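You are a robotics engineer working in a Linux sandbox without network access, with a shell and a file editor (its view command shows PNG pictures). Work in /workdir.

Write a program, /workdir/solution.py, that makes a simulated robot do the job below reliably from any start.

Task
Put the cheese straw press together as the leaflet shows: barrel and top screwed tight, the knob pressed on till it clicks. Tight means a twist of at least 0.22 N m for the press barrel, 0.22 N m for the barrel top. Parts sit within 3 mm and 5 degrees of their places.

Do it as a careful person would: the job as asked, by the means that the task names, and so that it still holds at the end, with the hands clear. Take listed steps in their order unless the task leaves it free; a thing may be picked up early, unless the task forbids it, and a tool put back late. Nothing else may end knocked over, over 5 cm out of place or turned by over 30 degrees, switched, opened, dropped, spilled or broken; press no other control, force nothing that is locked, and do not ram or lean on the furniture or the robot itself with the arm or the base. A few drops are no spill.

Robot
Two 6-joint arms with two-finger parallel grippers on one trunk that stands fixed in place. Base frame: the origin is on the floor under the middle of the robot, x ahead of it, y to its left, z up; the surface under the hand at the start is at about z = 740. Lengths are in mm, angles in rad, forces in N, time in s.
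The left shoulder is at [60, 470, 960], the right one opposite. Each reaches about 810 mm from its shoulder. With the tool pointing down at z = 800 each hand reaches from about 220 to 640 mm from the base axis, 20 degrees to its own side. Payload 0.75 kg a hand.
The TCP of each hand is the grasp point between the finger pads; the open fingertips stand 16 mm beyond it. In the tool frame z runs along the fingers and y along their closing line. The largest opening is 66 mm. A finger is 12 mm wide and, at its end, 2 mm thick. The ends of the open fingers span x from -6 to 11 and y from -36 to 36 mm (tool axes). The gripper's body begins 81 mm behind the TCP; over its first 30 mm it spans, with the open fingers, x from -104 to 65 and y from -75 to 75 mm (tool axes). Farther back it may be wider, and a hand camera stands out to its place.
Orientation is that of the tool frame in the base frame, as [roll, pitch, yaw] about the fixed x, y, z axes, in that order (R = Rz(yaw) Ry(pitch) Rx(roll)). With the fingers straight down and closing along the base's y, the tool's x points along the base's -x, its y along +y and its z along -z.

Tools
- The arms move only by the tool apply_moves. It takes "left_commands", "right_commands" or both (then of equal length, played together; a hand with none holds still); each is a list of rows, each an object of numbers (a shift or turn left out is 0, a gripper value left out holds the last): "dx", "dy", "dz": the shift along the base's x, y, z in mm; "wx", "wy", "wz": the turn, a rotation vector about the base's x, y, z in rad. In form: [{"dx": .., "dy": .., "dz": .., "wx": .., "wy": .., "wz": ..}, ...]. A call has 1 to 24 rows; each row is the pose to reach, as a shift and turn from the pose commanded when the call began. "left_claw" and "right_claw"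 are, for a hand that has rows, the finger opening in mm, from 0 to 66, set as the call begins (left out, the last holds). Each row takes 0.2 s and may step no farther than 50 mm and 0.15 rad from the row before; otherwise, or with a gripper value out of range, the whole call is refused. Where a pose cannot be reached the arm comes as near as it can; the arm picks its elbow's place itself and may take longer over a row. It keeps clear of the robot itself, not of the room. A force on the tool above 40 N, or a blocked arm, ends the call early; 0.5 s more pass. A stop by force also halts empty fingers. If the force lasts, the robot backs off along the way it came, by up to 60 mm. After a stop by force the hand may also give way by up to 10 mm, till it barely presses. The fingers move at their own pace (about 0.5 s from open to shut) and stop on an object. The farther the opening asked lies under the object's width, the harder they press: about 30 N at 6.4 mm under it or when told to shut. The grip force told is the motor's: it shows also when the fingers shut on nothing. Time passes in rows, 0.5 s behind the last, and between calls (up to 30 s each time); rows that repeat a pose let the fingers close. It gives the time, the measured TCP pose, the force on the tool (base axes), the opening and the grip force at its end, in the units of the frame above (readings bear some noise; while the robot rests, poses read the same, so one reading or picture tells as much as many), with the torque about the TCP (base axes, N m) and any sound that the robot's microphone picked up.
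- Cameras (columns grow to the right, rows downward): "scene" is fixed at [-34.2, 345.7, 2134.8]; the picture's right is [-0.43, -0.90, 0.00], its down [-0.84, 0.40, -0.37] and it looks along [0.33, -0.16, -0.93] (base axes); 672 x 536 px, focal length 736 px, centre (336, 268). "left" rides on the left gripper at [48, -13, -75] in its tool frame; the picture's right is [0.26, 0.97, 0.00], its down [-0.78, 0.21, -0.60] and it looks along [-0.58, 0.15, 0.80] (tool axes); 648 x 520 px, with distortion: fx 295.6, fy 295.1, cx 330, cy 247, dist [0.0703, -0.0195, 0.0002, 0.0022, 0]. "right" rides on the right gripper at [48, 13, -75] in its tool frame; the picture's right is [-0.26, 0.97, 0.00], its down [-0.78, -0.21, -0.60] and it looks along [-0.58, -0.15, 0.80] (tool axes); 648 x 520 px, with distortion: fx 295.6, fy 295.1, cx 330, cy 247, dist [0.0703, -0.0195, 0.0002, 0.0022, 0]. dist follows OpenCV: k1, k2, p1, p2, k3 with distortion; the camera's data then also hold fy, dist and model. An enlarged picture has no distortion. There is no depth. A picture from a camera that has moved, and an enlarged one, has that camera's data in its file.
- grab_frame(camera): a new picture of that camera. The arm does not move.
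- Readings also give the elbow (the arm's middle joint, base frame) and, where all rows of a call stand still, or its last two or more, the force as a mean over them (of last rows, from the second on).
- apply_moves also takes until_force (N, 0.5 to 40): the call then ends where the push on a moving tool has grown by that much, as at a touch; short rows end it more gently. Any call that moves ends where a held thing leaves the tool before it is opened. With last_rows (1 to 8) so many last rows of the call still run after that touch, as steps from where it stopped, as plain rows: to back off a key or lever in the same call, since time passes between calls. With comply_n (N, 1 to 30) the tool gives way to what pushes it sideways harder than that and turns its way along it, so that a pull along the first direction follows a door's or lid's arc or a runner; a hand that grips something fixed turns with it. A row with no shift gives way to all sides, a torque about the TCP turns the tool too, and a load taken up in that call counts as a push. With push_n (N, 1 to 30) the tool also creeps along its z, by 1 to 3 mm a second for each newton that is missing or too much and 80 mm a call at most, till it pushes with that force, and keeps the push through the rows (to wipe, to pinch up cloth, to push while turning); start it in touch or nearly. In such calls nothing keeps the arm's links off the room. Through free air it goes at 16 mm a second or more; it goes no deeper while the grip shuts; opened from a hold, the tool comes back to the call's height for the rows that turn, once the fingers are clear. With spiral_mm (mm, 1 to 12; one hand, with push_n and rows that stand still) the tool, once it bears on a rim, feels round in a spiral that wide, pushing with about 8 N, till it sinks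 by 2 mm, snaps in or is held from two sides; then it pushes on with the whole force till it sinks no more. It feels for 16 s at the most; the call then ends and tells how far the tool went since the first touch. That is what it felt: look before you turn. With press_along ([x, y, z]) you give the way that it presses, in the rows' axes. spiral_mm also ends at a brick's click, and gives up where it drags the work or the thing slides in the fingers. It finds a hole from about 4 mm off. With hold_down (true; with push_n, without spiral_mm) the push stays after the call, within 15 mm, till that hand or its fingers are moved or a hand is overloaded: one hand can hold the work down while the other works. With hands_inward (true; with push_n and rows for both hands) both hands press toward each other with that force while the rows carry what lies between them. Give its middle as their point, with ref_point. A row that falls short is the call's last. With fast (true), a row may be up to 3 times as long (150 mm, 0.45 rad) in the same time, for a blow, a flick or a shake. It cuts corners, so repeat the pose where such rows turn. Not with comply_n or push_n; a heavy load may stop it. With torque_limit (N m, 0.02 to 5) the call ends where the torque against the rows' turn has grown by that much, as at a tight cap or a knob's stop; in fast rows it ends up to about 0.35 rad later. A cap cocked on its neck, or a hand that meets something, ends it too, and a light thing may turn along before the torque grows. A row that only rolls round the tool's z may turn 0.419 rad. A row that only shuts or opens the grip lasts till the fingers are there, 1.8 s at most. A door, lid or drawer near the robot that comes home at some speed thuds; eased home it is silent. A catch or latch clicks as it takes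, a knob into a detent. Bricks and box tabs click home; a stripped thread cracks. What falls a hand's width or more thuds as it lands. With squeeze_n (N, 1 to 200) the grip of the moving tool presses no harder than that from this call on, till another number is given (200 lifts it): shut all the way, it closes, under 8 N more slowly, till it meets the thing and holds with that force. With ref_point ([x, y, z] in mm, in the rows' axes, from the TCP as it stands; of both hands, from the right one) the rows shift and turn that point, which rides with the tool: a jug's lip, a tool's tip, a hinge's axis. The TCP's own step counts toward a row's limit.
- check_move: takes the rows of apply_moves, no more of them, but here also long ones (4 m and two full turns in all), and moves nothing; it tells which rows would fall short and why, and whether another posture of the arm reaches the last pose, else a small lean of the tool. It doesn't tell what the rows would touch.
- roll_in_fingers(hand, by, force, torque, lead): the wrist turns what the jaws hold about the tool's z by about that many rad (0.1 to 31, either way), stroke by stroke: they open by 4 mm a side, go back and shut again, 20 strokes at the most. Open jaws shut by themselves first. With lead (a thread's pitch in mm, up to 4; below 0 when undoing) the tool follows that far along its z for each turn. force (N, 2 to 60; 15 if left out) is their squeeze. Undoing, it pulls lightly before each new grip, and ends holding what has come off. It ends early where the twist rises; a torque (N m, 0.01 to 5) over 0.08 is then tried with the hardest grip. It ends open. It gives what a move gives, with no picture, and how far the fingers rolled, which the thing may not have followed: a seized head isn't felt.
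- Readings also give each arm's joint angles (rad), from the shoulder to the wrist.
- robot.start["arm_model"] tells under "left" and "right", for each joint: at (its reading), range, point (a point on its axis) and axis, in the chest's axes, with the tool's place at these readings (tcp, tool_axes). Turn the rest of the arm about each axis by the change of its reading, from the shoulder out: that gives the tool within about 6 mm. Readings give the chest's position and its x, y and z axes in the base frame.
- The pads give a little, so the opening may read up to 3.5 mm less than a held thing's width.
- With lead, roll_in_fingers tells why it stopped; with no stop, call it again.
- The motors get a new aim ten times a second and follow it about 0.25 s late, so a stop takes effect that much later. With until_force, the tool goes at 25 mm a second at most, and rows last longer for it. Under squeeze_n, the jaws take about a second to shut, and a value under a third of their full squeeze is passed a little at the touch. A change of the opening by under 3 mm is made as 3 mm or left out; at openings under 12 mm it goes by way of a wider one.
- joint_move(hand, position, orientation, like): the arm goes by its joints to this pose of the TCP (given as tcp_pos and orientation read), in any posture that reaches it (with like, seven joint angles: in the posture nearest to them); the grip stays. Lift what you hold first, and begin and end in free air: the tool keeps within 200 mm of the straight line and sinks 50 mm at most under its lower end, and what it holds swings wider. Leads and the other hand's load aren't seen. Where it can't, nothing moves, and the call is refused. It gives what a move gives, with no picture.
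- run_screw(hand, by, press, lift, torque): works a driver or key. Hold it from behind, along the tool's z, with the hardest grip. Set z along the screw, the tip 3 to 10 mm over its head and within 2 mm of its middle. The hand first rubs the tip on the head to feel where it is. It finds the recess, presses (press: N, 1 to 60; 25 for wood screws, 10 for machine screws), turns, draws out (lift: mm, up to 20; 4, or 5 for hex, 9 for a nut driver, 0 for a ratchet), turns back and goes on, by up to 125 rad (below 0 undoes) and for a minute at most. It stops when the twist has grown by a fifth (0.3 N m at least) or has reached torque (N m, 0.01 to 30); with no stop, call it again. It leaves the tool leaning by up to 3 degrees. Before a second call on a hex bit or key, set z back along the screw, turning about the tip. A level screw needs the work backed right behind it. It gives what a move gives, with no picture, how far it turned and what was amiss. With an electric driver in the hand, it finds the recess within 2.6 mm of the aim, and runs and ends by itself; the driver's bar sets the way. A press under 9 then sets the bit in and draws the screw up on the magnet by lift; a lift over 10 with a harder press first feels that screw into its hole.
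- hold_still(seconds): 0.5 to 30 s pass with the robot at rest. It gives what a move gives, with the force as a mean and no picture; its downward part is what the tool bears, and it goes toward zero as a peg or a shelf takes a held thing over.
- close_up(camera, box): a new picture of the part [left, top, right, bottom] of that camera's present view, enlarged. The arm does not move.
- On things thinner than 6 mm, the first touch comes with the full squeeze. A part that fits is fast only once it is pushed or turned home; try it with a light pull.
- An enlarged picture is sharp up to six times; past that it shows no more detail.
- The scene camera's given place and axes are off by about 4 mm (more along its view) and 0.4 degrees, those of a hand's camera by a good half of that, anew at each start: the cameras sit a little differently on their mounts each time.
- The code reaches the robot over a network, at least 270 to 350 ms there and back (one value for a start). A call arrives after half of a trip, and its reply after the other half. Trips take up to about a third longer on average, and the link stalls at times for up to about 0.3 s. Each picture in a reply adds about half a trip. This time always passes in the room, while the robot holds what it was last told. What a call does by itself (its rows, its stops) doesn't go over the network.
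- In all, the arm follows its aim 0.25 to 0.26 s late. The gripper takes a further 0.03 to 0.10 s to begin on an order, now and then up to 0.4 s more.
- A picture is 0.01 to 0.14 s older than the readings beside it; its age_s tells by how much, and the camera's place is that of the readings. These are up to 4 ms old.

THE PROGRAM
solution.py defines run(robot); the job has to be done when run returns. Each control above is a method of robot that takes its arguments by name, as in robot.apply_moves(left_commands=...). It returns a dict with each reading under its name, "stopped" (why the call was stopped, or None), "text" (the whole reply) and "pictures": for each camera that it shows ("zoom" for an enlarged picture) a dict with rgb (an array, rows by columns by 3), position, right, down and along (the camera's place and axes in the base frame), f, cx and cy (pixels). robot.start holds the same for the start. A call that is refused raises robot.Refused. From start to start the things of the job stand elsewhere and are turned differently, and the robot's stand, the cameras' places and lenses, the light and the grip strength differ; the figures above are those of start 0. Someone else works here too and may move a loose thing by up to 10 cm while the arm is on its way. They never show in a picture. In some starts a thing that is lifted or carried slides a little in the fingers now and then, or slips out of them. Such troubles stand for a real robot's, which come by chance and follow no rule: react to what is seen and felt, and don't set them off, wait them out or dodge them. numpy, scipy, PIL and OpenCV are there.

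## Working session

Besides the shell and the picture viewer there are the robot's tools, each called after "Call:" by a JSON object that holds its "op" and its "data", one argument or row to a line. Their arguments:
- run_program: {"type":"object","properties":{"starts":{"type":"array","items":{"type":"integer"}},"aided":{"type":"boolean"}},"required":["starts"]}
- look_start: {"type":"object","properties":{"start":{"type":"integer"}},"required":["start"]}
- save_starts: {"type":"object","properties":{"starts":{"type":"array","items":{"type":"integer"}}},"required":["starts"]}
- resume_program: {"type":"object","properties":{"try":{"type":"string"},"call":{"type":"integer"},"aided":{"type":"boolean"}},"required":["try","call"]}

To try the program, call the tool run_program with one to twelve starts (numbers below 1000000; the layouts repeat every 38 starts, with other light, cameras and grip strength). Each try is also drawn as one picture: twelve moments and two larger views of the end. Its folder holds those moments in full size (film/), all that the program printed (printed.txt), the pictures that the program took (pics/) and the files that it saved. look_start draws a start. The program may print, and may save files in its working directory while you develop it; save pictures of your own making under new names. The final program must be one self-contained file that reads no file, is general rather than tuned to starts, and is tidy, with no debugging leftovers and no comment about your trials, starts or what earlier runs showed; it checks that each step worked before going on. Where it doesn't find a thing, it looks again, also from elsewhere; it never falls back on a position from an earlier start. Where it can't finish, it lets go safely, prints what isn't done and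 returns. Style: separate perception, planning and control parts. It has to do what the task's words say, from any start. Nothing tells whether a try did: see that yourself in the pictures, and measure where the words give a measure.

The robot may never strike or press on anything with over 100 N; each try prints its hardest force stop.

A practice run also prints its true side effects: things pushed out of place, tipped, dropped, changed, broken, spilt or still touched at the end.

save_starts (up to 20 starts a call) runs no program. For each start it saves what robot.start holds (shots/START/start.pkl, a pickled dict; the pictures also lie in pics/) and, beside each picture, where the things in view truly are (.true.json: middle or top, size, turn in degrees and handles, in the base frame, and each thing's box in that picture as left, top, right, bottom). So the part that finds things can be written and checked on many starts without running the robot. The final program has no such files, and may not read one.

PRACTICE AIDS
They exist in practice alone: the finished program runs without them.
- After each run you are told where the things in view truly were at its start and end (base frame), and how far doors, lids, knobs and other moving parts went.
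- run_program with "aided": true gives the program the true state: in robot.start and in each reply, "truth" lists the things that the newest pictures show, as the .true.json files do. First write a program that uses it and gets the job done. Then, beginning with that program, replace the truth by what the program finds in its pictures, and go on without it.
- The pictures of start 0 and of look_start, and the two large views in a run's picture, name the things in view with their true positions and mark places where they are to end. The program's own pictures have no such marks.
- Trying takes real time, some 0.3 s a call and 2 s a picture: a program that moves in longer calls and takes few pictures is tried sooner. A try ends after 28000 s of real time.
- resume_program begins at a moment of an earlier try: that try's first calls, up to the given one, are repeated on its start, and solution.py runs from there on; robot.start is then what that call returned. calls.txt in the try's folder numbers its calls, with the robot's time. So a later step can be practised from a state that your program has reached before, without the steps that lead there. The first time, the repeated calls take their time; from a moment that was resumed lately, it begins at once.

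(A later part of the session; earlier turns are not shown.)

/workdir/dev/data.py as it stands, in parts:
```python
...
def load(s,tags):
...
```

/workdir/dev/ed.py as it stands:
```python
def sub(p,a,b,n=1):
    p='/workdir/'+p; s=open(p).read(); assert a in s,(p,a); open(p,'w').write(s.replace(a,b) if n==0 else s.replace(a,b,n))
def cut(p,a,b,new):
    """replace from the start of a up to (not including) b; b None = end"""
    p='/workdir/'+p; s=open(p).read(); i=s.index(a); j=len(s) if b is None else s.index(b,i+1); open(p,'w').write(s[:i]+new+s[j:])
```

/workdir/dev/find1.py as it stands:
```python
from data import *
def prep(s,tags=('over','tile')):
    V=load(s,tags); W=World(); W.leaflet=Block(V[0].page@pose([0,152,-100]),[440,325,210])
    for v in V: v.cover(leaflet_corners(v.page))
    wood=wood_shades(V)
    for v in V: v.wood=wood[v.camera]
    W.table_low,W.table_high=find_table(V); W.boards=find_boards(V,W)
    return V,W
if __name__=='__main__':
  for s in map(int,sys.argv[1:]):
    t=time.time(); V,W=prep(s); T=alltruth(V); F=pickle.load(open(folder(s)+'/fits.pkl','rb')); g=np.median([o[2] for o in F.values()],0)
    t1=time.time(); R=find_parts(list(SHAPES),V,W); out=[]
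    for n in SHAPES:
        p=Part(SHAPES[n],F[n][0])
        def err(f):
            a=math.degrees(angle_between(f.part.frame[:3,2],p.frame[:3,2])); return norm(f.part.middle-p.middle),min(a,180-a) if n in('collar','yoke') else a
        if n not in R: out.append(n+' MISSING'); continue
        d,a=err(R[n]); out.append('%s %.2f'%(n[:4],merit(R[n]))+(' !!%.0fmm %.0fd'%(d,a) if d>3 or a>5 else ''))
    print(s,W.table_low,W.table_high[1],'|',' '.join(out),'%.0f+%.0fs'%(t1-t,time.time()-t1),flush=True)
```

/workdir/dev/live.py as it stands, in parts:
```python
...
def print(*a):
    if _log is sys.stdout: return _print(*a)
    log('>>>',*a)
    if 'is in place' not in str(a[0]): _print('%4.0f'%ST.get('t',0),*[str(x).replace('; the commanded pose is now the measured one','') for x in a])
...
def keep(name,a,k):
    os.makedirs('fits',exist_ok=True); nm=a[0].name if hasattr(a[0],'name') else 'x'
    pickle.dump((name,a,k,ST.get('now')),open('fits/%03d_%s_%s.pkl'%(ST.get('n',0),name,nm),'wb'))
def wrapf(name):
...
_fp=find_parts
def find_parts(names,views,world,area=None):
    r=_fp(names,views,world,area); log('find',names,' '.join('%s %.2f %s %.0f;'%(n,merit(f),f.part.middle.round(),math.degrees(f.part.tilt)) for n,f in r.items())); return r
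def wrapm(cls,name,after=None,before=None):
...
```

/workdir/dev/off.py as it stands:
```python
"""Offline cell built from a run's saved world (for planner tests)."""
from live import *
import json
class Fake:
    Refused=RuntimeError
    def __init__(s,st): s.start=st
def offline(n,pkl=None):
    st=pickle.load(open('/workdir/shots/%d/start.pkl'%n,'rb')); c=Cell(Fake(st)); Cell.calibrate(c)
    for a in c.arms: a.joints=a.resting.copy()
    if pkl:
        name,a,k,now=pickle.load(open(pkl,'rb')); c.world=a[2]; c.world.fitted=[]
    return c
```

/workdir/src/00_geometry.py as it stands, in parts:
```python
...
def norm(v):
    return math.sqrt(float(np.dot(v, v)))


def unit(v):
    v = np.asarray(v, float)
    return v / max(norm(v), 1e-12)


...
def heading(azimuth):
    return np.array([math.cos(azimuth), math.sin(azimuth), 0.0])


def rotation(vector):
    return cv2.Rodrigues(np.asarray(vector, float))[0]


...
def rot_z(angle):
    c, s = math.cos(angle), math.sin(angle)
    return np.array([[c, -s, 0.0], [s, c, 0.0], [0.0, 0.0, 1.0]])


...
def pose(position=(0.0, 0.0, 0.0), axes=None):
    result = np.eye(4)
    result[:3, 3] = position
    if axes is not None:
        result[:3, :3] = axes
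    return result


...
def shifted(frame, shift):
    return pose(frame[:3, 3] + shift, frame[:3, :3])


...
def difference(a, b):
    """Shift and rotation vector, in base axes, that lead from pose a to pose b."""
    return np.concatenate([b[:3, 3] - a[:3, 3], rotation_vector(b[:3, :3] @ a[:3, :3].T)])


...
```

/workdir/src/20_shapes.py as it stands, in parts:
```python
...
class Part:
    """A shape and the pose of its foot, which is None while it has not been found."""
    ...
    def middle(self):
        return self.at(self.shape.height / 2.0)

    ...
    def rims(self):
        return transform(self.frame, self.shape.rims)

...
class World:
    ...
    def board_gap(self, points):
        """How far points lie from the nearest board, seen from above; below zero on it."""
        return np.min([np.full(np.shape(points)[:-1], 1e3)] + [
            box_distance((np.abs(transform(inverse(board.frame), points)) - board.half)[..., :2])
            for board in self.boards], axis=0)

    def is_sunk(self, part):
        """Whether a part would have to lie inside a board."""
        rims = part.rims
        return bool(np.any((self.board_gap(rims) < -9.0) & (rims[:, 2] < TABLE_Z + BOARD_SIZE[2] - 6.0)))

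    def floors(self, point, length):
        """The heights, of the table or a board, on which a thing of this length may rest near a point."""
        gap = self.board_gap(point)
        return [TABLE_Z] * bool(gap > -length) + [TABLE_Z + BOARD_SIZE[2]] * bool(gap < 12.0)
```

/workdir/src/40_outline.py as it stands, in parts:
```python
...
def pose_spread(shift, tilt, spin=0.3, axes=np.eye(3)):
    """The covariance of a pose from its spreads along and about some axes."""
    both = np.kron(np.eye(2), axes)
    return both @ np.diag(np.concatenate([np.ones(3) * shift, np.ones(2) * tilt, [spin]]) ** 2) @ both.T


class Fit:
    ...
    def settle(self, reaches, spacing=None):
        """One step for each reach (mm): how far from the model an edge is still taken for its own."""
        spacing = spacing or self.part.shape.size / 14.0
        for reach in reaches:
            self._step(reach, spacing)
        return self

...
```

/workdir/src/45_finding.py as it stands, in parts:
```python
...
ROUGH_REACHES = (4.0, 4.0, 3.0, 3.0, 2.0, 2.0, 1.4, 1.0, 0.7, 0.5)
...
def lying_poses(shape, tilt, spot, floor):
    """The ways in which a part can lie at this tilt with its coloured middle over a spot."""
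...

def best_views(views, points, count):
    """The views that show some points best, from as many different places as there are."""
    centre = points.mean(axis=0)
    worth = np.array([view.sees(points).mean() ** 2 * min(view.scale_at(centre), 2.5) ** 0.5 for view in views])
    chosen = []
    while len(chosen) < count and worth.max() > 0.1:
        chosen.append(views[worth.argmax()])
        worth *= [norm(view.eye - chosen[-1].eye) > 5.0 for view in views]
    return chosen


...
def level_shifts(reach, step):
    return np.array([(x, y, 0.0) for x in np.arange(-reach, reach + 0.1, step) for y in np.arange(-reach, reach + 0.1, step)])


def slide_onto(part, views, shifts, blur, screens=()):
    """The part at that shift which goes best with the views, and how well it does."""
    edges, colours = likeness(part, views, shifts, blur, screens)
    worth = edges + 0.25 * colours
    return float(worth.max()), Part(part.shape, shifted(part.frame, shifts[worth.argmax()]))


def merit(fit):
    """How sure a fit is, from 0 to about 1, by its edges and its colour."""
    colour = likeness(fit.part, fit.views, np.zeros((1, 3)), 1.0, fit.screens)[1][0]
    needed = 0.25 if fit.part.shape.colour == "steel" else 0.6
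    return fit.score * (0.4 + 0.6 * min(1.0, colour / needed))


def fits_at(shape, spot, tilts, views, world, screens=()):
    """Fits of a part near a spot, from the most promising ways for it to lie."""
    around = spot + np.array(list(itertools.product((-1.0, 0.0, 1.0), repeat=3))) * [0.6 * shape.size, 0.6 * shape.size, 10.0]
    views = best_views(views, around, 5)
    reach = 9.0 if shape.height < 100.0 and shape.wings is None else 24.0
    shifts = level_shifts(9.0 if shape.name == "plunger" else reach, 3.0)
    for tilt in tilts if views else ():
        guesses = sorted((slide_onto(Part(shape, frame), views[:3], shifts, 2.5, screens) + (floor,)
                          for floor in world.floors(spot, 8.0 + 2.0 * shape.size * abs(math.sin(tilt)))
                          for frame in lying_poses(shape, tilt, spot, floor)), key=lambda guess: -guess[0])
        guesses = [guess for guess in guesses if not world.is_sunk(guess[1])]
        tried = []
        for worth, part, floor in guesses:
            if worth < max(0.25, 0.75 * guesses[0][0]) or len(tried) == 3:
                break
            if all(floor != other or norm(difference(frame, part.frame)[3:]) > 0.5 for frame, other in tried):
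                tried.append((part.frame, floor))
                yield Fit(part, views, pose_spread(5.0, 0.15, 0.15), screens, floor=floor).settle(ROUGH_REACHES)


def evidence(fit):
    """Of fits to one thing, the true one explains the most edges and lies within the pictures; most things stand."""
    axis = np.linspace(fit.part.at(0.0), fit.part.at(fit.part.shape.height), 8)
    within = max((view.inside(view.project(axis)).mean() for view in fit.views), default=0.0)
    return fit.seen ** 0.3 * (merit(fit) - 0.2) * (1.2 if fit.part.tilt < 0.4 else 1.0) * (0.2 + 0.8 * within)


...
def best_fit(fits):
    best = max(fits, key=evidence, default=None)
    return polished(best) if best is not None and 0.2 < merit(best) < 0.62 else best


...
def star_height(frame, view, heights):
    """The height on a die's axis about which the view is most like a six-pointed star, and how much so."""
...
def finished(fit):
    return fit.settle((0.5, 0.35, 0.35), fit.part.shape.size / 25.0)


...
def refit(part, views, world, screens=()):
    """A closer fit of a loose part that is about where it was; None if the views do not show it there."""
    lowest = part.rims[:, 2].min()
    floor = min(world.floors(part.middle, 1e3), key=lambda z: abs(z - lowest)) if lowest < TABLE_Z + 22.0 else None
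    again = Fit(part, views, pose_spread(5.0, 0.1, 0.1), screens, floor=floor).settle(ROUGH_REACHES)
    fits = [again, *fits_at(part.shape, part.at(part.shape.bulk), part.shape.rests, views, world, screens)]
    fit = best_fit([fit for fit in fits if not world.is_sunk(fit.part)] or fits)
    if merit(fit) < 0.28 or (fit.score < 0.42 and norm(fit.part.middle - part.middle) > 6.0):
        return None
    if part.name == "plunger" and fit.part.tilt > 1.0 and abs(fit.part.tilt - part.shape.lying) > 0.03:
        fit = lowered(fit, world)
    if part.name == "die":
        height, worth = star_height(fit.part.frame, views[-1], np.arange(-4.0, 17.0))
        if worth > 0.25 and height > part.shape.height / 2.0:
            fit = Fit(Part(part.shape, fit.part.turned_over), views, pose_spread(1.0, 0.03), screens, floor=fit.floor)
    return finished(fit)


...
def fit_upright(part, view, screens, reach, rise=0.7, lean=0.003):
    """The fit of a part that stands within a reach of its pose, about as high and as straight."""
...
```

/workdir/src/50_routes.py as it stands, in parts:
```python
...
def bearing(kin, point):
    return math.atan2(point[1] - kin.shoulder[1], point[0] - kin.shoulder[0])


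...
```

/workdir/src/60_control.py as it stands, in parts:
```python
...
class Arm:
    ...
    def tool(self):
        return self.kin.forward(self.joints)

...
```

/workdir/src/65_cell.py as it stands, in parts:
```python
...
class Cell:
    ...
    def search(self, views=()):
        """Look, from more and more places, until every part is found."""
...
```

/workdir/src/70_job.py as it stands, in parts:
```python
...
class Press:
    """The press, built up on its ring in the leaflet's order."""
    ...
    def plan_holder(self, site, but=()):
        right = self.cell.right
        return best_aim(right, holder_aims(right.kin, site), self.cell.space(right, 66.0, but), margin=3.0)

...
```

```bash
cd /workdir; cat > dev/holdmap.py <<'E'
from off import *
import live
live.log=lambda *a:None
def build(c,p,site,turn):
    p.fitted.clear()
    for n,q in p.parts.items():
        q.frame=pose([2000.,0,0])
        if n in('ring','die','barrel','plunger','yoke','top'):
            q.frame=pose(site+SEATS[n].rest*UP,rot_z(bearing(c.right.kin,site)+math.pi/2+turn)); p.fitted.append(q)
for n in map(int,sys.argv[1:]):
    c=offline(n); p=Press(c); live._print(n,c.right.kin.shoulder,np.degrees(c.right.kin.offset),c.right.resting)
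    for ang in (45,60,75):
      for turn in (-0.3,0,0.3):
        row=[]
        for r in range(620,811,10):
            site=c.right.kin.shoulder*[1,1,0]+r*heading(math.radians(ang))+TABLE_Z*UP
            build(c,p,site,turn); pl=p.plan_holder(site)
            row.append('  . ' if pl is None else '%4.1f'%(math.atan2(pl.tool[1,2],pl.tool[0,2])-bearing(c.right.kin,site)))
        live._print(ang,'%4.1f'%turn,''.join(row))
E
python dev/holdmap.py 0 3 8
```

```text
0 [  61.2 -468.2  959.6] [ 0.3 -0.2 -0.2 -1.2  1.4 -2.7] [-0.9 -0.5  1.9  0.   1.6  0. ]
45 -0.3  0.0 0.0 0.0 0.0 0.0 0.0 0.0 0.0 0.0 0.0 0.0 0.0 0.0 0.0-0.0  .   .   .   .   . 
45  0.0  0.0 0.0 0.0 0.0 0.0 0.0 0.0 0.0 0.0 0.0 0.0 0.0 0.0 0.0-0.0  .   .   .   .   . 
45  0.3  0.0 0.0 0.0 0.0 0.0 0.0 0.0 0.0 0.0 0.0 0.0 0.0 0.0 0.0-0.0  .   .   .   .   . 
60 -0.3 -0.0-0.0-0.0-0.0-0.0-0.0-0.0-0.0-0.0-0.0-0.0-0.0-0.0-0.0-0.0  .   .   .   .   . 
60  0.0 -0.0-0.0-0.0-0.0-0.0-0.0-0.0-0.0-0.0-0.0-0.0-0.0-0.0-0.0-0.0  .   .   .   .   . 
60  0.3 -0.0-0.0-0.0-0.0-0.0-0.0-0.0-0.0-0.0-0.0-0.0-0.0-0.0-0.0-0.0  .   .   .   .   . 
75 -0.3  0.9 0.7 0.7 0.7 0.7 0.7 0.7 0.6 0.6  .  0.4  .   .   .   .   .   .   .   .   . 
75  0.0  0.9 0.7 0.7 0.7 0.6 0.6 0.6 0.6 0.6  .  0.4  .   .   .   .   .   .   .   .   . 
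75  0.3  0.9 0.7 0.7 0.7 0.6 0.6 0.6 0.6 0.6 0.6 0.4 0.4  .   .   .   .   .   .   .   . 
3 [  57.4 -468.3  959.4] [ 0.8  0.2 -0.2 -2.8 -1.4 -0.5] [ 0.5 -0.6  2.2  0.   1.6  0. ]
45 -0.3  0.0 0.0 0.0 0.0 0.0 0.0 0.0 0.0 0.0 0.0 0.0 0.0-0.0-0.0-0.0  .   .   .   .   . 
45  0.0  0.0 0.0 0.0 0.0 0.0 0.0 0.0 0.0 0.0 0.0 0.0 0.0-0.0-0.0-0.0  .   .   .   .   . 
45  0.3  0.0 0.0 0.0 0.0 0.0 0.0 0.0 0.0 0.0 0.0 0.0 0.0-0.0-0.0-0.0  .   .   .   .   . 
60 -0.3 -0.0-0.0-0.0-0.0-0.0-0.0-0.0-0.0-0.0-0.0-0.0-0.0-0.0-0.0-0.0  .   .   .   .   . 
60  0.0 -0.0-0.0-0.0-0.0-0.0-0.0-0.0-0.0-0.0-0.0-0.0-0.0-0.0-0.0-0.0  .   .   .   .   . 
60  0.3 -0.0-0.0-0.0-0.0-0.0-0.0-0.0-0.0-0.0-0.0-0.0-0.0-0.0-0.0-0.0  .   .   .   .   . 
75 -0.3   .  0.9 0.7 0.7 0.7 0.7 0.7 0.6 0.6  .   .  0.4  .   .   .   .   .   .   .   . 
75  0.0   .  0.9 0.7 0.7 0.7 0.6 0.6 0.6 0.6  .   .  0.4  .   .   .   .   .   .   .   . 
75  0.3   .  0.9 0.7 0.7 0.7 0.6 0.6 0.6 0.6 0.6  .  0.4  .   .   .   .   .   .   .   . 
8 [  61.6 -472.6  959.8] [-1.1  0.1  0.3  2.6  1.  -0.1] [-0.9 -0.5  1.9  0.   1.6  0. ]
45 -0.3  0.0 0.0 0.0 0.0 0.0 0.0 0.0 0.0 0.0 0.0 0.0 0.0 0.0 0.0-0.2  .   .   .   .   . 
45  0.0  0.0 0.0 0.0 0.0 0.0 0.0 0.0 0.0 0.0 0.0 0.0 0.0 0.0 0.0-0.0  .   .   .   .   . 
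45  0.3  0.0 0.0 0.0 0.0 0.0 0.0 0.0 0.0 0.0 0.0 0.0 0.0 0.0 0.0 0.2  .   .   .   .   . 
60 -0.3 -0.0-0.0-0.0-0.0-0.0-0.0-0.0-0.0-0.0-0.0-0.0-0.0-0.0-0.0-0.2  .   .   .   .   . 
60  0.0 -0.0-0.0-0.0-0.0-0.0-0.0-0.0-0.0-0.0-0.0-0.0-0.0-0.0-0.0-0.0  .   .   .   .   . 
60  0.3 -0.0-0.0-0.0-0.0-0.0-0.0-0.0-0.0-0.0-0.0-0.0-0.0-0.0-0.0 0.2  .   .   .   .   . 
75 -0.3  0.9 0.7 0.7 0.7 0.7 0.7 0.7 0.6 0.6  .  0.4  .   .   .   .   .   .   .   .   . 
75  0.0  0.9 0.7 0.7 0.6 0.6 0.6 0.6 0.6 0.6  .  0.4  .   .   .   .   .   .   .   .   . 
75  0.3  0.9 0.7 0.7 0.6 0.6 0.6 0.6 0.6 0.6 0.6 0.4 0.4  .   .   .   .   .   .   .   . 
```

```bash
cd /workdir; grep -H "Trouble" runs/03[3-9]*/log.txt runs/04*/log.txt | sed -E 's/runs\///; s/\/log.txt: */ /; s/#[0-9]+ >>> Trouble with the//; s/; the commanded.*//; s/the (left|right) hand was stopped: //; s/stopped in row//' | awk '{k=$1; $1=""; $2=""; if(!(k $0 in s)){s[k $0]=1; print k,$0}}' | cut -c1-110; cat > dev/drift.py <<'E'
import re,glob,numpy as np
for f in sorted(glob.glob('/workdir/runs/0[34]*/log.txt')):
    P=[]
    for l in open(f):
        m=re.search(r'(\d+) #\d+ fit_upright (\w+) ([\d.]+)/([\d.]+) \[\s*([\d.-]+)\s+([\d.-]+)',l)
        if m and float(m[4])>0.45: P.append((int(m[1]),m[2],float(m[5]),float(m[6])))
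    j=[(b[0],b[1],round(np.hypot(b[2]-a[2],b[3]-a[3]))) for a,b in zip(P,P[1:]) if np.hypot(b[2]-a[2],b[3]-a[3])>15]
    if j: print(f[14:26],j)
E
python dev/drift.py
```

```text
039_start39   plunger: the right hand has met something.
039_start39   plunger: there is no free way for the right arm.
039_start49   barrel: 8 (left hand): the force on the tool passed its limit at 40 N (the readings are from aft
039_start50   yoke: 21 (left hand): the held thing left the tool
039_start51   ring: the ring cannot be stood where both hands reach it.
039_start52   barrel: 5 (left hand): the held thing left the tool
039_start52   knob: 6 (left hand): the held thing left the tool
040_start39   ring: 6 (left hand): the held thing left the tool
040_start54   yoke: the fingers shut to 0 mm on the yoke.
040_start56   die: the press is not where it stood.
042_start86   die: 6 (left hand): the held thing left the tool
042_start86   top: 6 (right hand): the held thing left the tool
042_start87   die: the die does not sit right.
042_start87   die: the die cannot be found.
042_start87   barrel: the barrel does not go in.
042_start87   barrel: the press is not to be seen where it stood.
042_start91   barrel: a row fell short.
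030_start16/ [(155, 'ring', 113)]
040_start56/ [(311, 'ring', 65)]
042_start87/ [(539, 'ring', 122), (794, 'ring', 126)]
```

```bash
cd /workdir; ls -t dev/*.py | head -40 | tr '\n' ' '; cat dev/refits.py; cat dev/data.py; grep -l find_parts dev/*.py
```

```text
dev/drift.py dev/holdmap.py dev/built_041.py dev/unused.py dev/sites.py dev/plung.py dev/show.py dev/off.py dev/helds.py dev/refits.py dev/live.py dev/hand.py dev/t.py dev/rnd2.py dev/rnd.py dev/far2.py dev/far.py dev/build.py dev/stub.py dev/star.py dev/sh.py dev/find3.py dev/ed.py dev/find2.py dev/find1.py dev/port2.py dev/data.py dev/truefits.py dev/refine.py dev/fit1.py dev/collect.py dev/exp.py dev/portraits.py dev/cal3.py dev/load.py dev/cal7.py dev/fr2.py dev/cal6.py dev/cal5.py dev/cal4.py """Replay stored refits against truth."""
from live import *
import live
fs=sorted(f for f in glob.glob('/workdir/runs/0[2-9]*/fits/*refit_'+(sys.argv[2:]+[''])[0]+'*') if int(f.split('/')[3][:3])>=27)[int(sys.argv[1])::2]; n=0
for f in fs:
    name,a,k,tr=pickle.load(open(f,'rb')); t=(tr or {}).get(a[0].name); a[2].fitted=[]
    if t is None: continue
    r=refit(*a,**k); n+=1; prior=norm(a[0].middle-t['centre'])
    if r is None: live._print(f[14:],'None prior %.0f'%prior); continue
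    e=norm(r.part.middle-t['centre']); dt=abs(math.degrees(r.part.tilt)-t['tilt'])
    if e>8 or (dt>12 and not(a[0].name in('collar','yoke') and dt>165)) or r.score<0.42 or (len(sys.argv)>2 and t['tilt']>20): live._print(f[14:],'%.2f/%.2f err %.1f prior %.0f tilt %.0f/%s'%(r.score,merit(r),e,prior,math.degrees(r.part.tilt),t['tilt']))
live._print(n)
import sys; sys.path.insert(0,'/workdir/dev')
from exp import *
def folder(s): return glob.glob('/workdir/runs/02[123]_start%d'%s)[0]
def load(s,tags):
    d=folder(s); c=pickle.load(open(d+'/cal.pkl','rb')); S=startof(s); kins={h:Kinematics(S,h) for h in HANDS}
    for h in HANDS: kins[h].set_errors(c[h])
    idx=d+'/index.pkl'
    if not os.path.exists(idx): pickle.dump({f:pickle.load(open(f,'rb'))['tag'] for f in sorted(glob.glob(d+'/v*.pkl'))},open(idx,'wb'))
    V=[]
    for f,tag in pickle.load(open(idx,'rb')).items():
        if tag.split()[0] not in tags: continue
        v=View.__new__(View); v.__dict__.update(pickle.load(open(f,'rb'))); v._shades={}; v._grain={}; v.covered=np.zeros(v.size[::-1]//4+1,np.uint8); v.doubt=2.0 if v.camera=='scene' else 0.6
        if v.camera=='scene': v.frame=v.read_frame@c['scene']
        else: place_view(v,kins[v.camera])
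        if v.camera!='scene':
            if tag.split()[0] in ('over','near','cal'):
                k=1.075; v.rgb=cv2.warpAffine(v.rgb,np.array([[k,0,v.centre[0]*(1-k)],[0,k,v.centre[1]*(1-k)]]),tuple(v.size)); v.focal*=k
            cover_fingers(v,66.)
        for h in HANDS:
            if h!=v.camera: v.cover_balls(np.vstack(arm_balls(kins[h],v.arms[h][0],hand_balls(h,66.))))
        v.kins=kins; v.page=c['page']; v.start=s
        v.T={t['name'].split()[-1]+(str(int(t['centre'][1]>200)) if 'board' in t['name'] else ''):t for t in v.truth}
        V.append(v)
    return V
def alltruth(V):
    T={}
    for v in V[::-1]: T.update(v.T)
    return T

def true_frame(t):
    n=t['name'].split()[-1]; sh=SHAPES[n]; out=[]
    for az in np.radians(np.arange(0,360,6 if n in ("barrel","plunger") else 30)) if t['tilt']>2 and t['tilt']<178 else [0.]:
        R=rotation(np.cross(UP,heading(az))*math.radians(t['tilt']))@rot_z(math.radians(t['yaw']))
        out.append(pose(np.array(t['centre'])-R[:,2]*sh.height/2,R))
    return out
def draw(v,parts,spacing=1.0,crop=None,size=None,shift=(0,0)):
    im=v.rgb.copy(); k=1; o=np.zeros(2)
    if crop is not None:
        c=v.project(crop[0]); h=crop[1]*v.scale_at(crop[0]); k=size/2/h; o=c-h
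        im=cv2.warpAffine(im,np.array([[k,0,-o[0]*k],[0,k,-o[1]*k]]),(size,size),flags=cv2.INTER_CUBIC)
    for p in parts:
        P,T,W=outline(v,p,spacing,[q for q in parts if q is not p])
        for x,w in zip((v.project(P)+shift-o)*k,W): cv2.circle(im,tuple((x*16).round().astype(int)),14,(0,255,0) if w>.9 else (0,200,255),-1,cv2.LINE_AA,4)
    return im
dev/built_041.py
dev/find1.py
dev/find3.py
dev/live.py
```

```bash
cd /workdir; cat dev/find3.py; cat dev/ed.py; cat dev/helds.py; du -sh runs; df -h /workdir | tail -1
```

```text
from find1 import *
for s in map(int,sys.argv[1:]):
    V,W=prep(s); T=alltruth(V); F=pickle.load(open(folder(s)+'/fits.pkl','rb')); g=np.median([o[2] for o in F.values()],0)
    t0=time.time(); R=find_parts(list(SHAPES),V,W); out=[]; t1=time.time()
    C=load(s,('close',)); wood={v.camera:v.wood for v in V}
    for n in SHAPES:
        if n not in R: out.append(n+' MISSING'); continue
        c=[v for v in C if v.tag=='close '+n]
        if not c or n not in c[0].T: out.append(n[:4]+' -'); continue
        c=c[0]; c.wood=wood[c.camera]; t=c.T[n]; moved=norm(np.array(t['centre'])-T[n]['centre'])>5
        f=refit(R[n].part,[c],W)
        if f is None: out.append(n[:4]+(' moved' if moved else ' LOST')); continue
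        e=f.part.middle-g-t['centre']; a=math.degrees(f.part.tilt)-t['tilt']
        if n in('collar','yoke') and abs(a)>90: a=180-math.degrees(f.part.tilt)-t['tilt']
        out.append('%s %.2f>%.2f'%(n[:4],merit(R[n]),merit(f))+(' !!%.1f,%.1f %.0fd'%(norm(e[:2]),e[2],a) if norm(e)>2 or abs(a)>3 else ''))
    print(s,' '.join(out),'%.0f+%.0fs'%(t1-t0,time.time()-t1),flush=True)
def sub(p,a,b,n=1):
    p='/workdir/'+p; s=open(p).read(); assert a in s,(p,a); open(p,'w').write(s.replace(a,b) if n==0 else s.replace(a,b,n))
def cut(p,a,b,new):
    """replace from the start of a up to (not including) b; b None = end"""
    p='/workdir/'+p; s=open(p).read(); i=s.index(a); j=len(s) if b is None else s.index(b,i+1); open(p,'w').write(s[:i]+new+s[j:])
from live import *
import live
fs=sorted(f for f in glob.glob('/workdir/runs/0[2-9]*/fits/*fit_held*.pkl') if int(f.split('/')[3][:3])>=27)[int(sys.argv[1])::2]; n=0
for f in fs:
    name,a,k,tr=pickle.load(open(f,'rb')); t=(tr or {}).get(a[0].name)
    if t is None: continue
    r=fit_held(*a,**k); n+=1; e=r.part.middle-t['centre']; dt=math.degrees(r.part.tilt)-t['tilt']
    if norm(e)>8.5 or abs(e[2])>4.5 or (abs(dt)>5 and abs(dt)<170) or r.score<0.4: live._print(f[14:],'%.2f'%r.score,e,'prior',a[0].middle-t['centre'],'tilt %.0f/%.0f/%s'%(math.degrees(a[0].tilt),math.degrees(r.part.tilt),t['tilt']))
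live._print(n)
6.7G	runs
/dev/vda        252G  8.2G   73G  11% /
```

```bash
cd /workdir; python - <<'E'
import sys; sys.path.insert(0,'dev')
from ed import *
sub('dev/live.py',"    r=_fp(names,views,world,area);","    if _log is not sys.stdout and ST.setdefault('finds',0)<3: ST['finds']+=1; keep('find',(names,views,world,area),{})\n    r=_fp(names,views,world,area);")
sub('dev/live.py',"ST.get('now')),open(","ST.get('now') if name!='find' else TR),open(")
E
cat > dev/t.py <<'E'
from live import *
import live
name,a,k,tr=pickle.load(open('/workdir/runs/042_start87/fits/152_refit_die.pkl','rb'))
part,views,world,screens=a; t=tr['die']; P=live._print
P(t); P([ (b.frame[:3,3],math.degrees(math.atan2(b.frame[1,0],b.frame[0,0]))) for b in world.boards])
def show(tag,f): P(tag,'%.3f %.3f ev %.2f'%(f.score,merit(f),evidence(f)),f.part.middle-t['centre'],'tilt %.1f'%math.degrees(f.part.tilt),f.part.frame[:3,2]*100,'gap %.1f'%world.board_gap(f.part.rims).min())
P('prior',part.middle-t['centre'],math.degrees(part.tilt),part.frame[:3,2]*100,part.rims[:,2].min())
for sp in (0.1,0.03):
    f=Fit(part,views,pose_spread(5.0,sp,0.1),screens,floor=739).settle(ROUGH_REACHES); show('again %s'%sp,f); show('  fin',finished(f))
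for f in fits_at(part.shape,part.at(part.shape.bulk),part.shape.rests,views,world,screens): show('at',f)
E
python dev/t.py
cat > dev/boards.py <<'E'
from live import *
import live,re
for d in sorted(glob.glob('/workdir/runs/0[34]*_start*')):
    f=sorted(glob.glob(d+'/fits/*refit*'))
    if not f: continue
    B={}; g=[]
    W=pickle.load(open(f[0],'rb'))[1][2]
    n=int(d.split('start')[1])%38
    T=[t for j in glob.glob('/workdir/shots/%d/**/*.true.json'%n,recursive=True) for t in __import__('json').load(open(j)) if isinstance(t,dict) and 'board' in t['name']]
    out=[]
    for b in W.boards:
        t=min(T,key=lambda t:norm(b.frame[:3,3]-t['centre']),default=None)
        if t and norm(b.frame[:3,3]-t['centre'])<100: out.append('%s %.1f'%((b.frame[:3,3]-t['centre'])[:2],(math.degrees(math.atan2(b.frame[1,0],b.frame[0,0]))-t['yaw']+90)%180-90))
    live._print(d[14:],len(W.boards),out)
E
python dev/boards.py | tail -32
```

```text
{'name': 'star die', 'centre': [406.0, 198.0, 751.0], 'size': [48.0, 48.0, 12.0], 'yaw': -127.0, 'tilt': 13, 'foot_top_z': [737.0, 765.0]}
[(array([428., 348., 744.]), 99.0), (array([ 452., -188.,  744.]), 84.0)]
prior [ 2.6  1.  -1.1] 12.195421059768066 [  1.7 -21.1  97.7] 739.2226675768434
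again 0.1 0.651 0.651 ev 3.66 [ 2.7  0.6 -2.9] tilt 7.7 [  2.  -13.3  99.1] gap -4.6
  fin 0.614 0.614 ev 3.37 [ 2.5  0.7 -2.2] tilt 8.9 [  3.  -15.2  98.8] gap -4.8
again 0.03 0.670 0.670 ev 3.85 [ 2.6  0.8 -1.6] tilt 11.0 [  2.4 -18.9  98.2] gap -5.0
  fin 0.692 0.692 ev 4.01 [ 2.3  1.  -0.9] tilt 11.8 [  2.4 -20.3  97.9] gap -5.2
at 0.650 0.650 ev 3.64 [ 2.9  0.4 -3.9] tilt 5.1 [ 1.4 -8.8 99.6] gap -4.3
at 0.625 0.625 ev 2.52 [ 2.7  0.2 -4.2] tilt 175.6 [  1.5   7.6 -99.7] gap -4.1
at 0.118 0.118 ev -0.50 [-1.8 -3.7 12.4] tilt 98.0 [-88.3 -44.9 -14. ] gap -1.0
at 0.112 0.112 ev -0.51 [-4.6 11.  12.1] tilt 93.7 [-83.8  54.2  -6.5] gap -13.6
at 0.124 0.124 ev -0.52 [-7.9 -6.5 11.9] tilt 88.8 [19.2 98.1  2.1] gap 11.0
030_start19 2 []
030_start44 2 []
030_start45 2 []
031_start10 2 []
031_start38 2 []
031_start39 2 []
031_start40 2 []
031_start41 2 []
031_start42 2 []
031_start43 2 []
031_start46 2 []
039_start39 2 []
039_start47 2 []
039_start48 2 []
039_start49 2 []
039_start50 2 []
039_start51 2 []
039_start52 2 []
039_start53 2 []
040_start39 2 []
040_start51 2 []
040_start54 2 []
040_start55 2 []
040_start56 2 []
040_start57 2 []
040_start76 2 []
040_start77 2 []
042_start79 2 []
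042_start84 2 []
042_start86 2 []
042_start87 2 []
042_start91 2 []
```

```bash
cd /workdir; ls shots/3 shots/3/pics; python - <<'E'
import json,glob
j=json.load(open(glob.glob('/workdir/shots/3/**/*scene.true.json',recursive=True)[0])); print(type(j), str(j)[:600])
E
```

```text
shots/3:
pics
start.pkl

shots/3/pics:
000_left.json
000_left.png
000_left.true.json
000_right.json
000_right.png
000_right.true.json
000_scene.json
000_scene.png
000_scene.true.json
<class 'dict'> {'time_s': 0.0, 'things': [{'name': 'press foot ring', 'centre': [410.0, 214.0, 758.0], 'size': [59.0, 59.0, 36.0], 'yaw': -87.0, 'tilt': 0, 'foot_top_z': [740.0, 776.0], 'box': [313, 274, 332, 295]}, {'name': 'star die', 'centre': [452.0, 340.0, 746.0], 'size': [48.0, 48.0, 12.0], 'yaw': -46.0, 'tilt': 0, 'foot_top_z': [740.0, 752.0], 'box': [305, 260, 319, 271]}, {'name': 'plunger', 'centre': [516.0, -204.0, 832.0], 'size': [40.0, 40.0, 164.0], 'yaw': -146.0, 'tilt': 0, 'foot_top_z': [750.0, 914.0], 'box': [428, 297, 443, 350]}, {'name': 'finger yoke', 'centre': [316.0, 519.0, 755.0], 'size'
```

```bash
cd /workdir; sed -i "s/__import__('json').load(open(j)) if/__import__('json').load(open(j))['things'] if/" dev/boards.py; python dev/boards.py | tail -22; python - <<'E'
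import json,glob
for n in range(20):
    T={}
    for f in glob.glob('/workdir/shots/%d/pics/*.true.json'%n): T.update({t['name']:t for t in json.load(open(f))['things']})
    print(n,[(k.split()[-1],t['tilt']) for k,t in T.items() if t['tilt']>1 and 'leaf' not in k])
E
```

```text
031_start46 2 ['[ 1. -3.] -1.0', '[ 7. -5.] -1.0']
039_start39 2 ['[7. 2.] -0.5']
039_start47 2 ['[ 0. -4.] 0.0', '[ 2. -2.] 0.0']
039_start48 2 ['[ 1. -5.] -0.5']
039_start49 2 ['[ 5. -1.] 0.0']
039_start50 2 ['[ 3. -3.] 0.5', '[ 5. -3.] 0.5']
039_start51 2 ['[-6.  1.] 0.0', '[-7.  1.] 0.0']
039_start52 2 ['[ 2. -2.] 0.5']
039_start53 2 ['[-2.  0.] -1.0', '[-3.  1.] -0.5']
040_start39 2 ['[7. 2.] -0.5']
040_start51 2 ['[-6.  1.] 0.0', '[-7.  1.] 0.0']
040_start54 2 ['[ 4. -3.] 0.0']
040_start55 2 ['[1. 2.] 0.0', '[-3.  2.] 0.5']
040_start56 2 ['[ 1. -5.] -1.5', '[ 7. -4.] -1.5']
040_start57 2 ['[ 2. -1.] 0.5']
040_start76 2 ['[ 1. -2.] -1.0', '[-2.  0.] -1.0']
040_start77 2 ['[3. 2.] -0.5']
042_start79 2 ['[4. 0.] -1.0']
042_start84 2 ['[ 1. -3.] -1.0', '[ 3. -5.] -1.0']
042_start86 2 ['[ 1. -5.] -0.5']
042_start87 2 ['[ 5. -1.] 0.0']
042_start91 2 ['[-3. -3.] -0.5', '[-2.  0.] -1.0']
0 []
1 []
2 []
3 [('top', 18)]
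4 [('plunger', 96)]
5 [('knob', 180)]
6 []
7 [('top', 15)]
8 [('plunger', 81), ('top', 12)]
9 [('yoke', 10)]
10 [('plunger', 96), ('yoke', 9)]
11 [('die', 13), ('plunger', 96), ('barrel', 88), ('top', 14)]
12 []
13 [('plunger', 96)]
14 []
15 [('barrel', 88)]
16 [('yoke', 16), ('collar', 90), ('barrel', 88)]
17 [('collar', 35)]
18 []
19 []
```

```bash
cd /workdir; python - <<'E'
import sys; sys.path.insert(0,'dev')
from ed import *
f='src/45_finding.py'
sub(f,'''def best_views(''','''def leaning(part, world):
    """A part that lies on the table, tipped up onto the edge of a board; None if it reaches no board."""
    feet = part.rims[part.rims[:, 2] < TABLE_Z + 3.0]
    gaps = world.board_gap(feet)
    if part.name == "plunger" or not len(feet) or gaps.min() > 5.0 or gaps.max() < 0.4 * part.shape.radius:
        return None
    nearest = feet[np.abs(gaps).argmin()]
    outward = unit([world.board_gap(nearest + way) - world.board_gap(nearest - way) for way in np.eye(3)])
    turn = rotation(np.cross(UP, outward) * math.atan2(BOARD_SIZE[2], max(gaps.max(), part.shape.radius)))
    tipped = Part(part.shape, pose(part.middle, turn) @ shifted(part.frame, -part.middle))
    return Part(part.shape, shifted(tipped.frame, (TABLE_Z - tipped.rims[:, 2].min()) * UP))


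def best_views(''')
cut(f,'def fits_at(','def evidence(','''def unlike(guesses, least, count):
    """The best few of some (worth, part, floor) guesses that are turned differently or lie on other floors."""
    chosen = []
    for worth, part, floor in sorted(guesses, key=lambda guess: -guess[0]):
        if worth >= least and all(floor != other or norm(difference(rival.frame, part.frame)[3:]) > 0.5
                                  for _, rival, other in chosen):
            chosen.append((worth, part, floor))
    return chosen[:count]


def fits_at(shape, spot, tilts, views, world, screens=()):
    """Fits of a part near a spot, from the most promising ways for it to lie flat or to lean on a board."""
    around = spot + np.array(list(itertools.product((-1.0, 0.0, 1.0), repeat=3))) * [0.6 * shape.size, 0.6 * shape.size, 10.0]
    views = best_views(views, around, 5)
    reach = 9.0 if shape.height < 100.0 and shape.wings is None else 24.0
    shifts = level_shifts(9.0 if shape.name == "plunger" else reach, 3.0)
    for tilt in tilts if views else ():
        guesses = [slide_onto(Part(shape, frame), views[:3], shifts, 2.5, screens) + (floor,)
                   for floor in world.floors(spot, 14.0 + 2.0 * shape.size * abs(math.sin(tilt)))
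                   for frame in lying_poses(shape, tilt, spot, floor)]
        flat = [guess for guess in guesses if not world.is_sunk(guess[1])]
        tipped = [leaning(part, world) for _, part, _ in unlike(guesses, 0.0, 4)]
        tipped = [slide_onto(part, views[:3], level_shifts(6.0, 2.0), 2.5, screens) + (TABLE_Z,) for part in tipped if part]
        least = max([0.25] + [0.75 * guess[0] for guess in flat + tipped])
        for _, part, floor in unlike(flat, least, 3):
            yield Fit(part, views, pose_spread(5.0, 0.15, 0.15), screens, floor=floor).settle(ROUGH_REACHES)
        for _, part, floor in unlike(tipped, least, 2):
            yield Fit(part, views, pose_spread(5.0, 0.035, 0.15), screens, floor=floor).settle(ROUGH_REACHES)


''')
sub(f,'''    again = Fit(part, views, pose_spread(5.0, 0.1, 0.1), screens, floor=floor).settle(ROUGH_REACHES)
    fits = [again, *fits_at(part.shape, part.at(part.shape.bulk), part.shape.rests, views, world, screens)]
    fit = best_fit([fit for fit in fits if not world.is_sunk(fit.part)] or fits)
''','''    fits = [Fit(part, views, pose_spread(5.0, tilt, 0.1), screens, floor=floor).settle(ROUGH_REACHES) for tilt in (0.03, 0.1)]
    fits += fits_at(part.shape, part.at(part.shape.bulk), part.shape.rests, views, world, screens)
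    fit = best_fit([fit for fit in fits if not world.is_sunk(fit.part)] or fits)
''')
E
cat > dev/leans.py <<'E'
"""Replay stored refits: all leaning ones, and any that are off."""
from live import *
import live
fs=sorted(f for f in glob.glob('/workdir/runs/0[2-9]*/fits/*refit_'+(sys.argv[2:]+[''])[0]+'*') if int(f.split('/')[3][:3])>=27)[int(sys.argv[1])::2]; n=0; E=[]
for f in fs:
    name,a,k,tr=pickle.load(open(f,'rb')); t=(tr or {}).get(a[0].name); a[2].fitted=[]
    if t is None: continue
    prior=norm(a[0].middle-t['centre'])
    if prior>25: continue
    r=refit(*a,**k); n+=1
    if r is None: live._print(f[14:],'None prior %.0f'%prior); continue
    e=r.part.middle-t['centre']; dt=abs(math.degrees(r.part.tilt)-t['tilt'])
    if a[0].name in('collar','yoke'): dt=min(dt,abs(180-math.degrees(r.part.tilt)-t['tilt']))
    E.append(dt)
    if norm(e[:2])>9 or abs(e[2]+1)>2.5 or dt>3.5 or r.score<0.42 or 2<t['tilt']<50: live._print(f[14:].replace('/fits/',' ').replace('_start','_')[:-4],'%.2f/%.2f dz %.1f tilt %.0f>%.0f/%s'%(r.score,merit(r),e[2],math.degrees(a[0].tilt),math.degrees(r.part.tilt),t['tilt']))
live._print(n,'mean tilt err %.2f'%np.mean(E))
E
(timeout 560 python dev/leans.py 0 > /tmp/l0 2>&1 & timeout 560 python dev/leans.py 1 > /tmp/l1 2>&1; wait); sort /tmp/l0 /tmp/l1
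```

```text
027_3 210_refit_top 0.70/0.70 dz -1.2 tilt 21>19/18
027_8 227_refit_top 0.69/0.69 dz -1.0 tilt 12>12/12
027_9 194_refit_yoke 0.62/0.62 dz -0.7 tilt 10>10/10
029_11 050_refit_die 0.73/0.73 dz -1.3 tilt 14>13/13
029_16 083_refit_barrel 0.58/0.58 dz -1.9 tilt 88>88/88
029_7 224_refit_yoke 0.60/0.60 dz -1.1 tilt 11>12/12
029_7 244_refit_top 0.80/0.80 dz -1.0 tilt 15>15/15
030_11 046_refit_die 0.72/0.72 dz -1.4 tilt 14>12/13
030_11 276_refit_top 0.82/0.82 dz -0.8 tilt 14>14/14
030_16 260_refit_yoke 0.58/0.58 dz -1.2 tilt 16>16/16
030_16 275_refit_yoke 0.60/0.60 dz -1.2 tilt 12>12/13
030_17 303_refit_collar 0.72/0.72 dz -1.0 tilt 35>34/34
030_45 115_refit_barrel 0.68/0.68 dz -1.0 tilt 0>0/0
030_45 245_refit_yoke 0.60/0.60 dz -0.9 tilt 0>1/0
030_45 264_refit_top 0.63/0.63 dz -0.5 tilt 15>15/15
031_10 270_refit_yoke 0.55/0.55 dz -0.5 tilt 9>9/9
031_41 291_refit_top 0.69/0.69 dz -1.4 tilt 18>18/18
031_43 408_refit_collar 0.75/0.75 dz -0.4 tilt 0>27/27
031_43 410_refit_collar 0.69/0.69 dz -1.2 tilt 27>22/27
031_46 251_refit_top 0.73/0.73 dz -1.0 tilt 12>12/12
039_39 199_refit_plunger 0.48/0.48 dz -3.4 tilt 97>98/96
039_39 245_refit_plunger 0.72/0.72 dz -3.6 tilt 96>98/96
039_47 262_refit_yoke 0.55/0.55 dz -0.8 tilt 10>9/10
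039_48 308_refit_yoke 0.54/0.54 dz -0.8 tilt 9>9/9
039_49 101_refit_die 0.74/0.74 dz -1.3 tilt 168>12/13
039_49 103_refit_die 0.74/0.74 dz -1.0 tilt 5>12/13
039_49 373_refit_top 0.82/0.82 dz -0.6 tilt 14>14/14
039_50 299_refit_yoke 0.60/0.60 dz -1.2 tilt 6>6/7
040_39 042_refit_ring 0.66/0.66 dz -0.3 tilt 10>11/11
040_51 366_refit_collar 0.55/0.55 dz -0.7 tilt 3>4/0
040_54 288_refit_yoke 0.55/0.55 dz -1.2 tilt 16>15/16
040_55 396_refit_collar 0.80/0.80 dz -1.0 tilt 36>34/34
042_79 310_refit_top 0.77/0.77 dz -1.1 tilt 18>19/18
042_79 312_refit_top 0.82/0.82 dz -1.4 tilt 2>18/18
042_84 287_refit_top 0.69/0.69 dz -1.5 tilt 12>12/12
042_86 348_refit_yoke 0.57/0.57 dz -0.7 tilt 8>9/9
042_86 350_refit_yoke 0.58/0.58 dz -0.7 tilt 9>9/9
042_87 081_refit_die 0.75/0.75 dz -1.0 tilt 9>12/13
042_87 130_refit_top 0.66/0.66 dz -1.0 tilt 66>14/14
042_87 152_refit_die 0.71/0.71 dz -0.8 tilt 12>12/13
375 mean tilt err 0.58
375 mean tilt err 0.58
```

```bash
cd /workdir; cat > dev/cock.py <<'E'
from live import *
import live
seen=set()
for f in sorted(glob.glob('/workdir/runs/0[34]*/fits/*fit_upright_ring*'))[::1]:
    name,a,k,tr=pickle.load(open(f,'rb')); part,view,screens,reach=a[:4]
    if not tr or 'die' not in tr or 'ring' not in tr or any(s.name=='barrel' for s in screens): continue
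    key=(f.split('/')[3],f.split('/')[-1][:3])
    if key in seen: continue
    seen.add(key)
    inring=norm(np.subtract(tr['die']['centre'],tr['ring']['centre']))<20
    if not inring and (len(seen)%5): continue
    ring=fit_upright(part,view,[s for s in screens if not inring],reach).part; site=np.append(ring.at(36)[:2],part.frame[2,3])
    h,w=star_height(pose(site),view,np.arange(8.0,45.0)); out=[]
    for tilts in ((0.0,),(0.3,0.5,0.75)):
        g=[slide_onto(Part(SHAPES['die'],fr),[view],level_shifts(3.0,1.5),1.5,[ring]) for t in tilts for fr in lying_poses(SHAPES['die'],t,site,site[2]+13)]
        fits=[finished(Fit(p,[view],pose_spread([1.5,1.5,2.0],0.04 if tilts[0]==0 else 0.1,0.1),[ring]).settle(ROUGH_REACHES[3:])) for _,p in sorted(g,key=lambda x:-x[0])[:3]]
        b=max(fits,key=merit); out.append('%.2f/%.2f z%.0f t%.0f'%(b.score,merit(b),b.part.middle[2],math.degrees(b.part.tilt)))
    live._print(key[0][:3],key[0][9:],key[1],'IN ' if inring else 'out',tr['die']['centre'][2],tr['die']['tilt'],'star %.0f %.2f'%(h,w),out)
E
python dev/cock.py | tail -50; grep -h "hold left" -B1 runs/0[34]*/log.txt | grep -A1 "fit_held die" | grep "hold left" | sed -E 's/.*\[ *([-0-9.]+) +([-0-9.]+) +([-0-9.]+) *\].*/\3/' | sort -n | tr '\n' ' '
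```

```text
040 57 212 IN  759.0 0 star 44 0.12 ['0.17/0.10 z758 t1', '0.24/0.16 z769 t33']
040 76 104 IN  759.0 0 star 15 0.81 ['0.62/0.62 z759 t1', '0.45/0.45 z773 t40']
040 76 121 IN  759.0 0 star 43 0.09 ['0.15/0.07 z758 t2', '0.28/0.17 z771 t41']
040 76 238 IN  759.0 0 star 20 0.06 ['0.17/0.10 z758 t1', '0.24/0.16 z768 t32']
040 77 120 IN  759.0 0 star 13 0.73 ['0.46/0.46 z760 t3', '0.53/0.53 z773 t28']
040 77 140 IN  759.0 0 star 38 0.07 ['0.16/0.09 z757 t2', '0.29/0.15 z771 t43']
040 77 230 IN  759.0 0 star 44 0.05 ['0.18/0.09 z757 t1', '0.26/0.16 z770 t43']
042 79 106 out 800.0 1 star 40 0.08 ['0.32/0.15 z757 t1', '0.45/0.22 z773 t36']
042 79 115 IN  759.0 0 star 12 0.87 ['0.64/0.64 z759 t2', '0.54/0.54 z765 t21']
042 79 135 IN  759.0 0 star 21 0.15 ['0.25/0.14 z758 t0', '0.33/0.19 z773 t46']
042 79 232 IN  759.0 0 star 44 0.09 ['0.17/0.13 z757 t1', '0.26/0.20 z770 t39']
042 84 121 IN  759.0 0 star 16 0.86 ['0.35/0.35 z759 t3', '0.49/0.49 z771 t29']
042 84 139 IN  759.0 0 star 44 0.13 ['0.16/0.08 z757 t2', '0.29/0.14 z770 t39']
042 84 241 IN  759.0 0 star 19 0.08 ['0.15/0.09 z759 t1', '0.30/0.18 z771 t42']
042 86 139 IN  759.0 0 star 14 0.87 ['0.44/0.44 z761 t3', '0.58/0.58 z764 t17']
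042 86 162 IN  759.0 0 star 44 0.11 ['0.11/0.05 z757 t0', '0.27/0.13 z772 t43']
042 86 270 IN  759.0 0 star 44 0.08 ['0.16/0.09 z758 t1', '0.30/0.18 z768 t35']
042 87 168 IN  768.0 31 star 21 0.29 ['0.35/0.35 z760 t2', '0.49/0.49 z774 t38']
042 87 173 IN  768.0 31 star 21 0.27 ['0.32/0.32 z760 t1', '0.49/0.49 z774 t38']
042 87 256 IN  769.0 32 star 14 0.32 ['0.28/0.28 z759 t2', '0.52/0.52 z773 t36']
042 87 319 IN  769.0 32 star 12 0.34 ['0.30/0.30 z759 t2', '0.53/0.53 z773 t36']
042 87 400 IN  769.0 32 star 16 0.32 ['0.30/0.30 z759 t2', '0.55/0.55 z773 t38']
042 87 505 IN  768.0 28 star 10 0.58 ['0.34/0.34 z761 t1', '0.55/0.55 z771 t27']
042 87 535 IN  768.0 27 star 9 0.13 ['0.14/0.13 z759 t1', '0.22/0.18 z766 t17']
042 87 537 IN  768.0 27 star 10 0.11 ['0.15/0.12 z759 t1', '0.41/0.31 z768 t32']
042 87 539 IN  768.0 27 star 10 0.11 ['0.13/0.11 z759 t0', '0.29/0.22 z770 t33']
042 87 541 IN  768.0 27 star 20 0.25 ['0.16/0.11 z758 t1', '0.38/0.25 z769 t25']
042 87 543 IN  768.0 27 star 9 0.12 ['0.13/0.11 z759 t1', '0.23/0.18 z769 t31']
042 87 548 IN  768.0 27 star 12 0.12 ['0.16/0.14 z760 t1', '0.26/0.21 z770 t33']
042 87 550 IN  768.0 27 star 19 0.06 ['0.14/0.11 z758 t0', '0.38/0.27 z769 t24']
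042 87 552 IN  768.0 27 star 15 0.12 ['0.12/0.11 z758 t1', '0.32/0.25 z767 t36']
042 87 554 IN  768.0 27 star 36 0.08 ['0.16/0.12 z758 t0', '0.39/0.27 z769 t26']
042 87 559 IN  768.0 27 star 13 0.12 ['0.14/0.12 z759 t0', '0.24/0.19 z769 t32']
042 87 561 IN  768.0 27 star 11 0.07 ['0.15/0.11 z759 t1', '0.32/0.23 z766 t17']
042 87 563 IN  768.0 27 star 10 0.13 ['0.14/0.12 z758 t0', '0.34/0.27 z767 t33']
042 87 565 IN  768.0 27 star 34 0.09 ['0.15/0.12 z758 t0', '0.37/0.25 z768 t25']
042 87 570 IN  768.0 27 star 13 0.12 ['0.13/0.11 z759 t1', '0.22/0.18 z764 t13']
042 87 572 IN  768.0 27 star 18 0.06 ['0.18/0.13 z759 t0', '0.32/0.21 z766 t16']
042 87 574 IN  768.0 27 star 8 0.12 ['0.12/0.10 z758 t0', '0.34/0.26 z769 t32']
042 87 576 IN  768.0 27 star 11 0.08 ['0.16/0.12 z758 t0', '0.32/0.23 z766 t20']
042 87 581 IN  768.0 27 star 13 0.12 ['0.17/0.15 z759 t1', '0.23/0.19 z765 t15']
042 87 583 IN  768.0 27 star 35 0.06 ['0.13/0.10 z758 t1', '0.37/0.26 z769 t23']
042 87 585 IN  768.0 27 star 9 0.12 ['0.15/0.12 z758 t0', '0.26/0.19 z768 t30']
042 87 587 IN  768.0 27 star 33 0.08 ['0.15/0.12 z758 t0', '0.37/0.26 z769 t23']
042 87 592 IN  768.0 27 star 14 0.11 ['0.15/0.13 z759 t0', '0.24/0.19 z769 t32']
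042 87 594 IN  768.0 27 star 35 0.06 ['0.13/0.10 z758 t1', '0.39/0.28 z769 t25']
042 87 596 IN  768.0 27 star 9 0.13 ['0.14/0.12 z758 t1', '0.35/0.27 z769 t33']
042 87 598 IN  768.0 27 star 18 0.07 ['0.18/0.12 z758 t1', '0.28/0.20 z765 t15']
042 91 114 out 802.0 2 star 41 0.08 ['0.33/0.15 z757 t3', '0.45/0.21 z774 t40']
042 91 123 IN  759.0 0 star 16 0.93 ['0.44/0.44 z760 t2', '0.48/0.48 z771 t29']
8.8 10.3 10.6 10.7 10.7 10.9 11. 11. 11.1 11.3 11.7 11.8 11.9 12.1 12.4 12.6 12.7 12.8 12.8 12.9 13. 13.2 13.2 13.3 13.3 13.4 13.5 13.5 13.5 13.5 13.5 13.7 13.7 13.7 13.7 13.9 14.2 14.4 14.5 14.5 14.6 14.6 14.6 14.7 14.7 14.7 14.9 14.9 15. 15.3 15.4 15.6 
```

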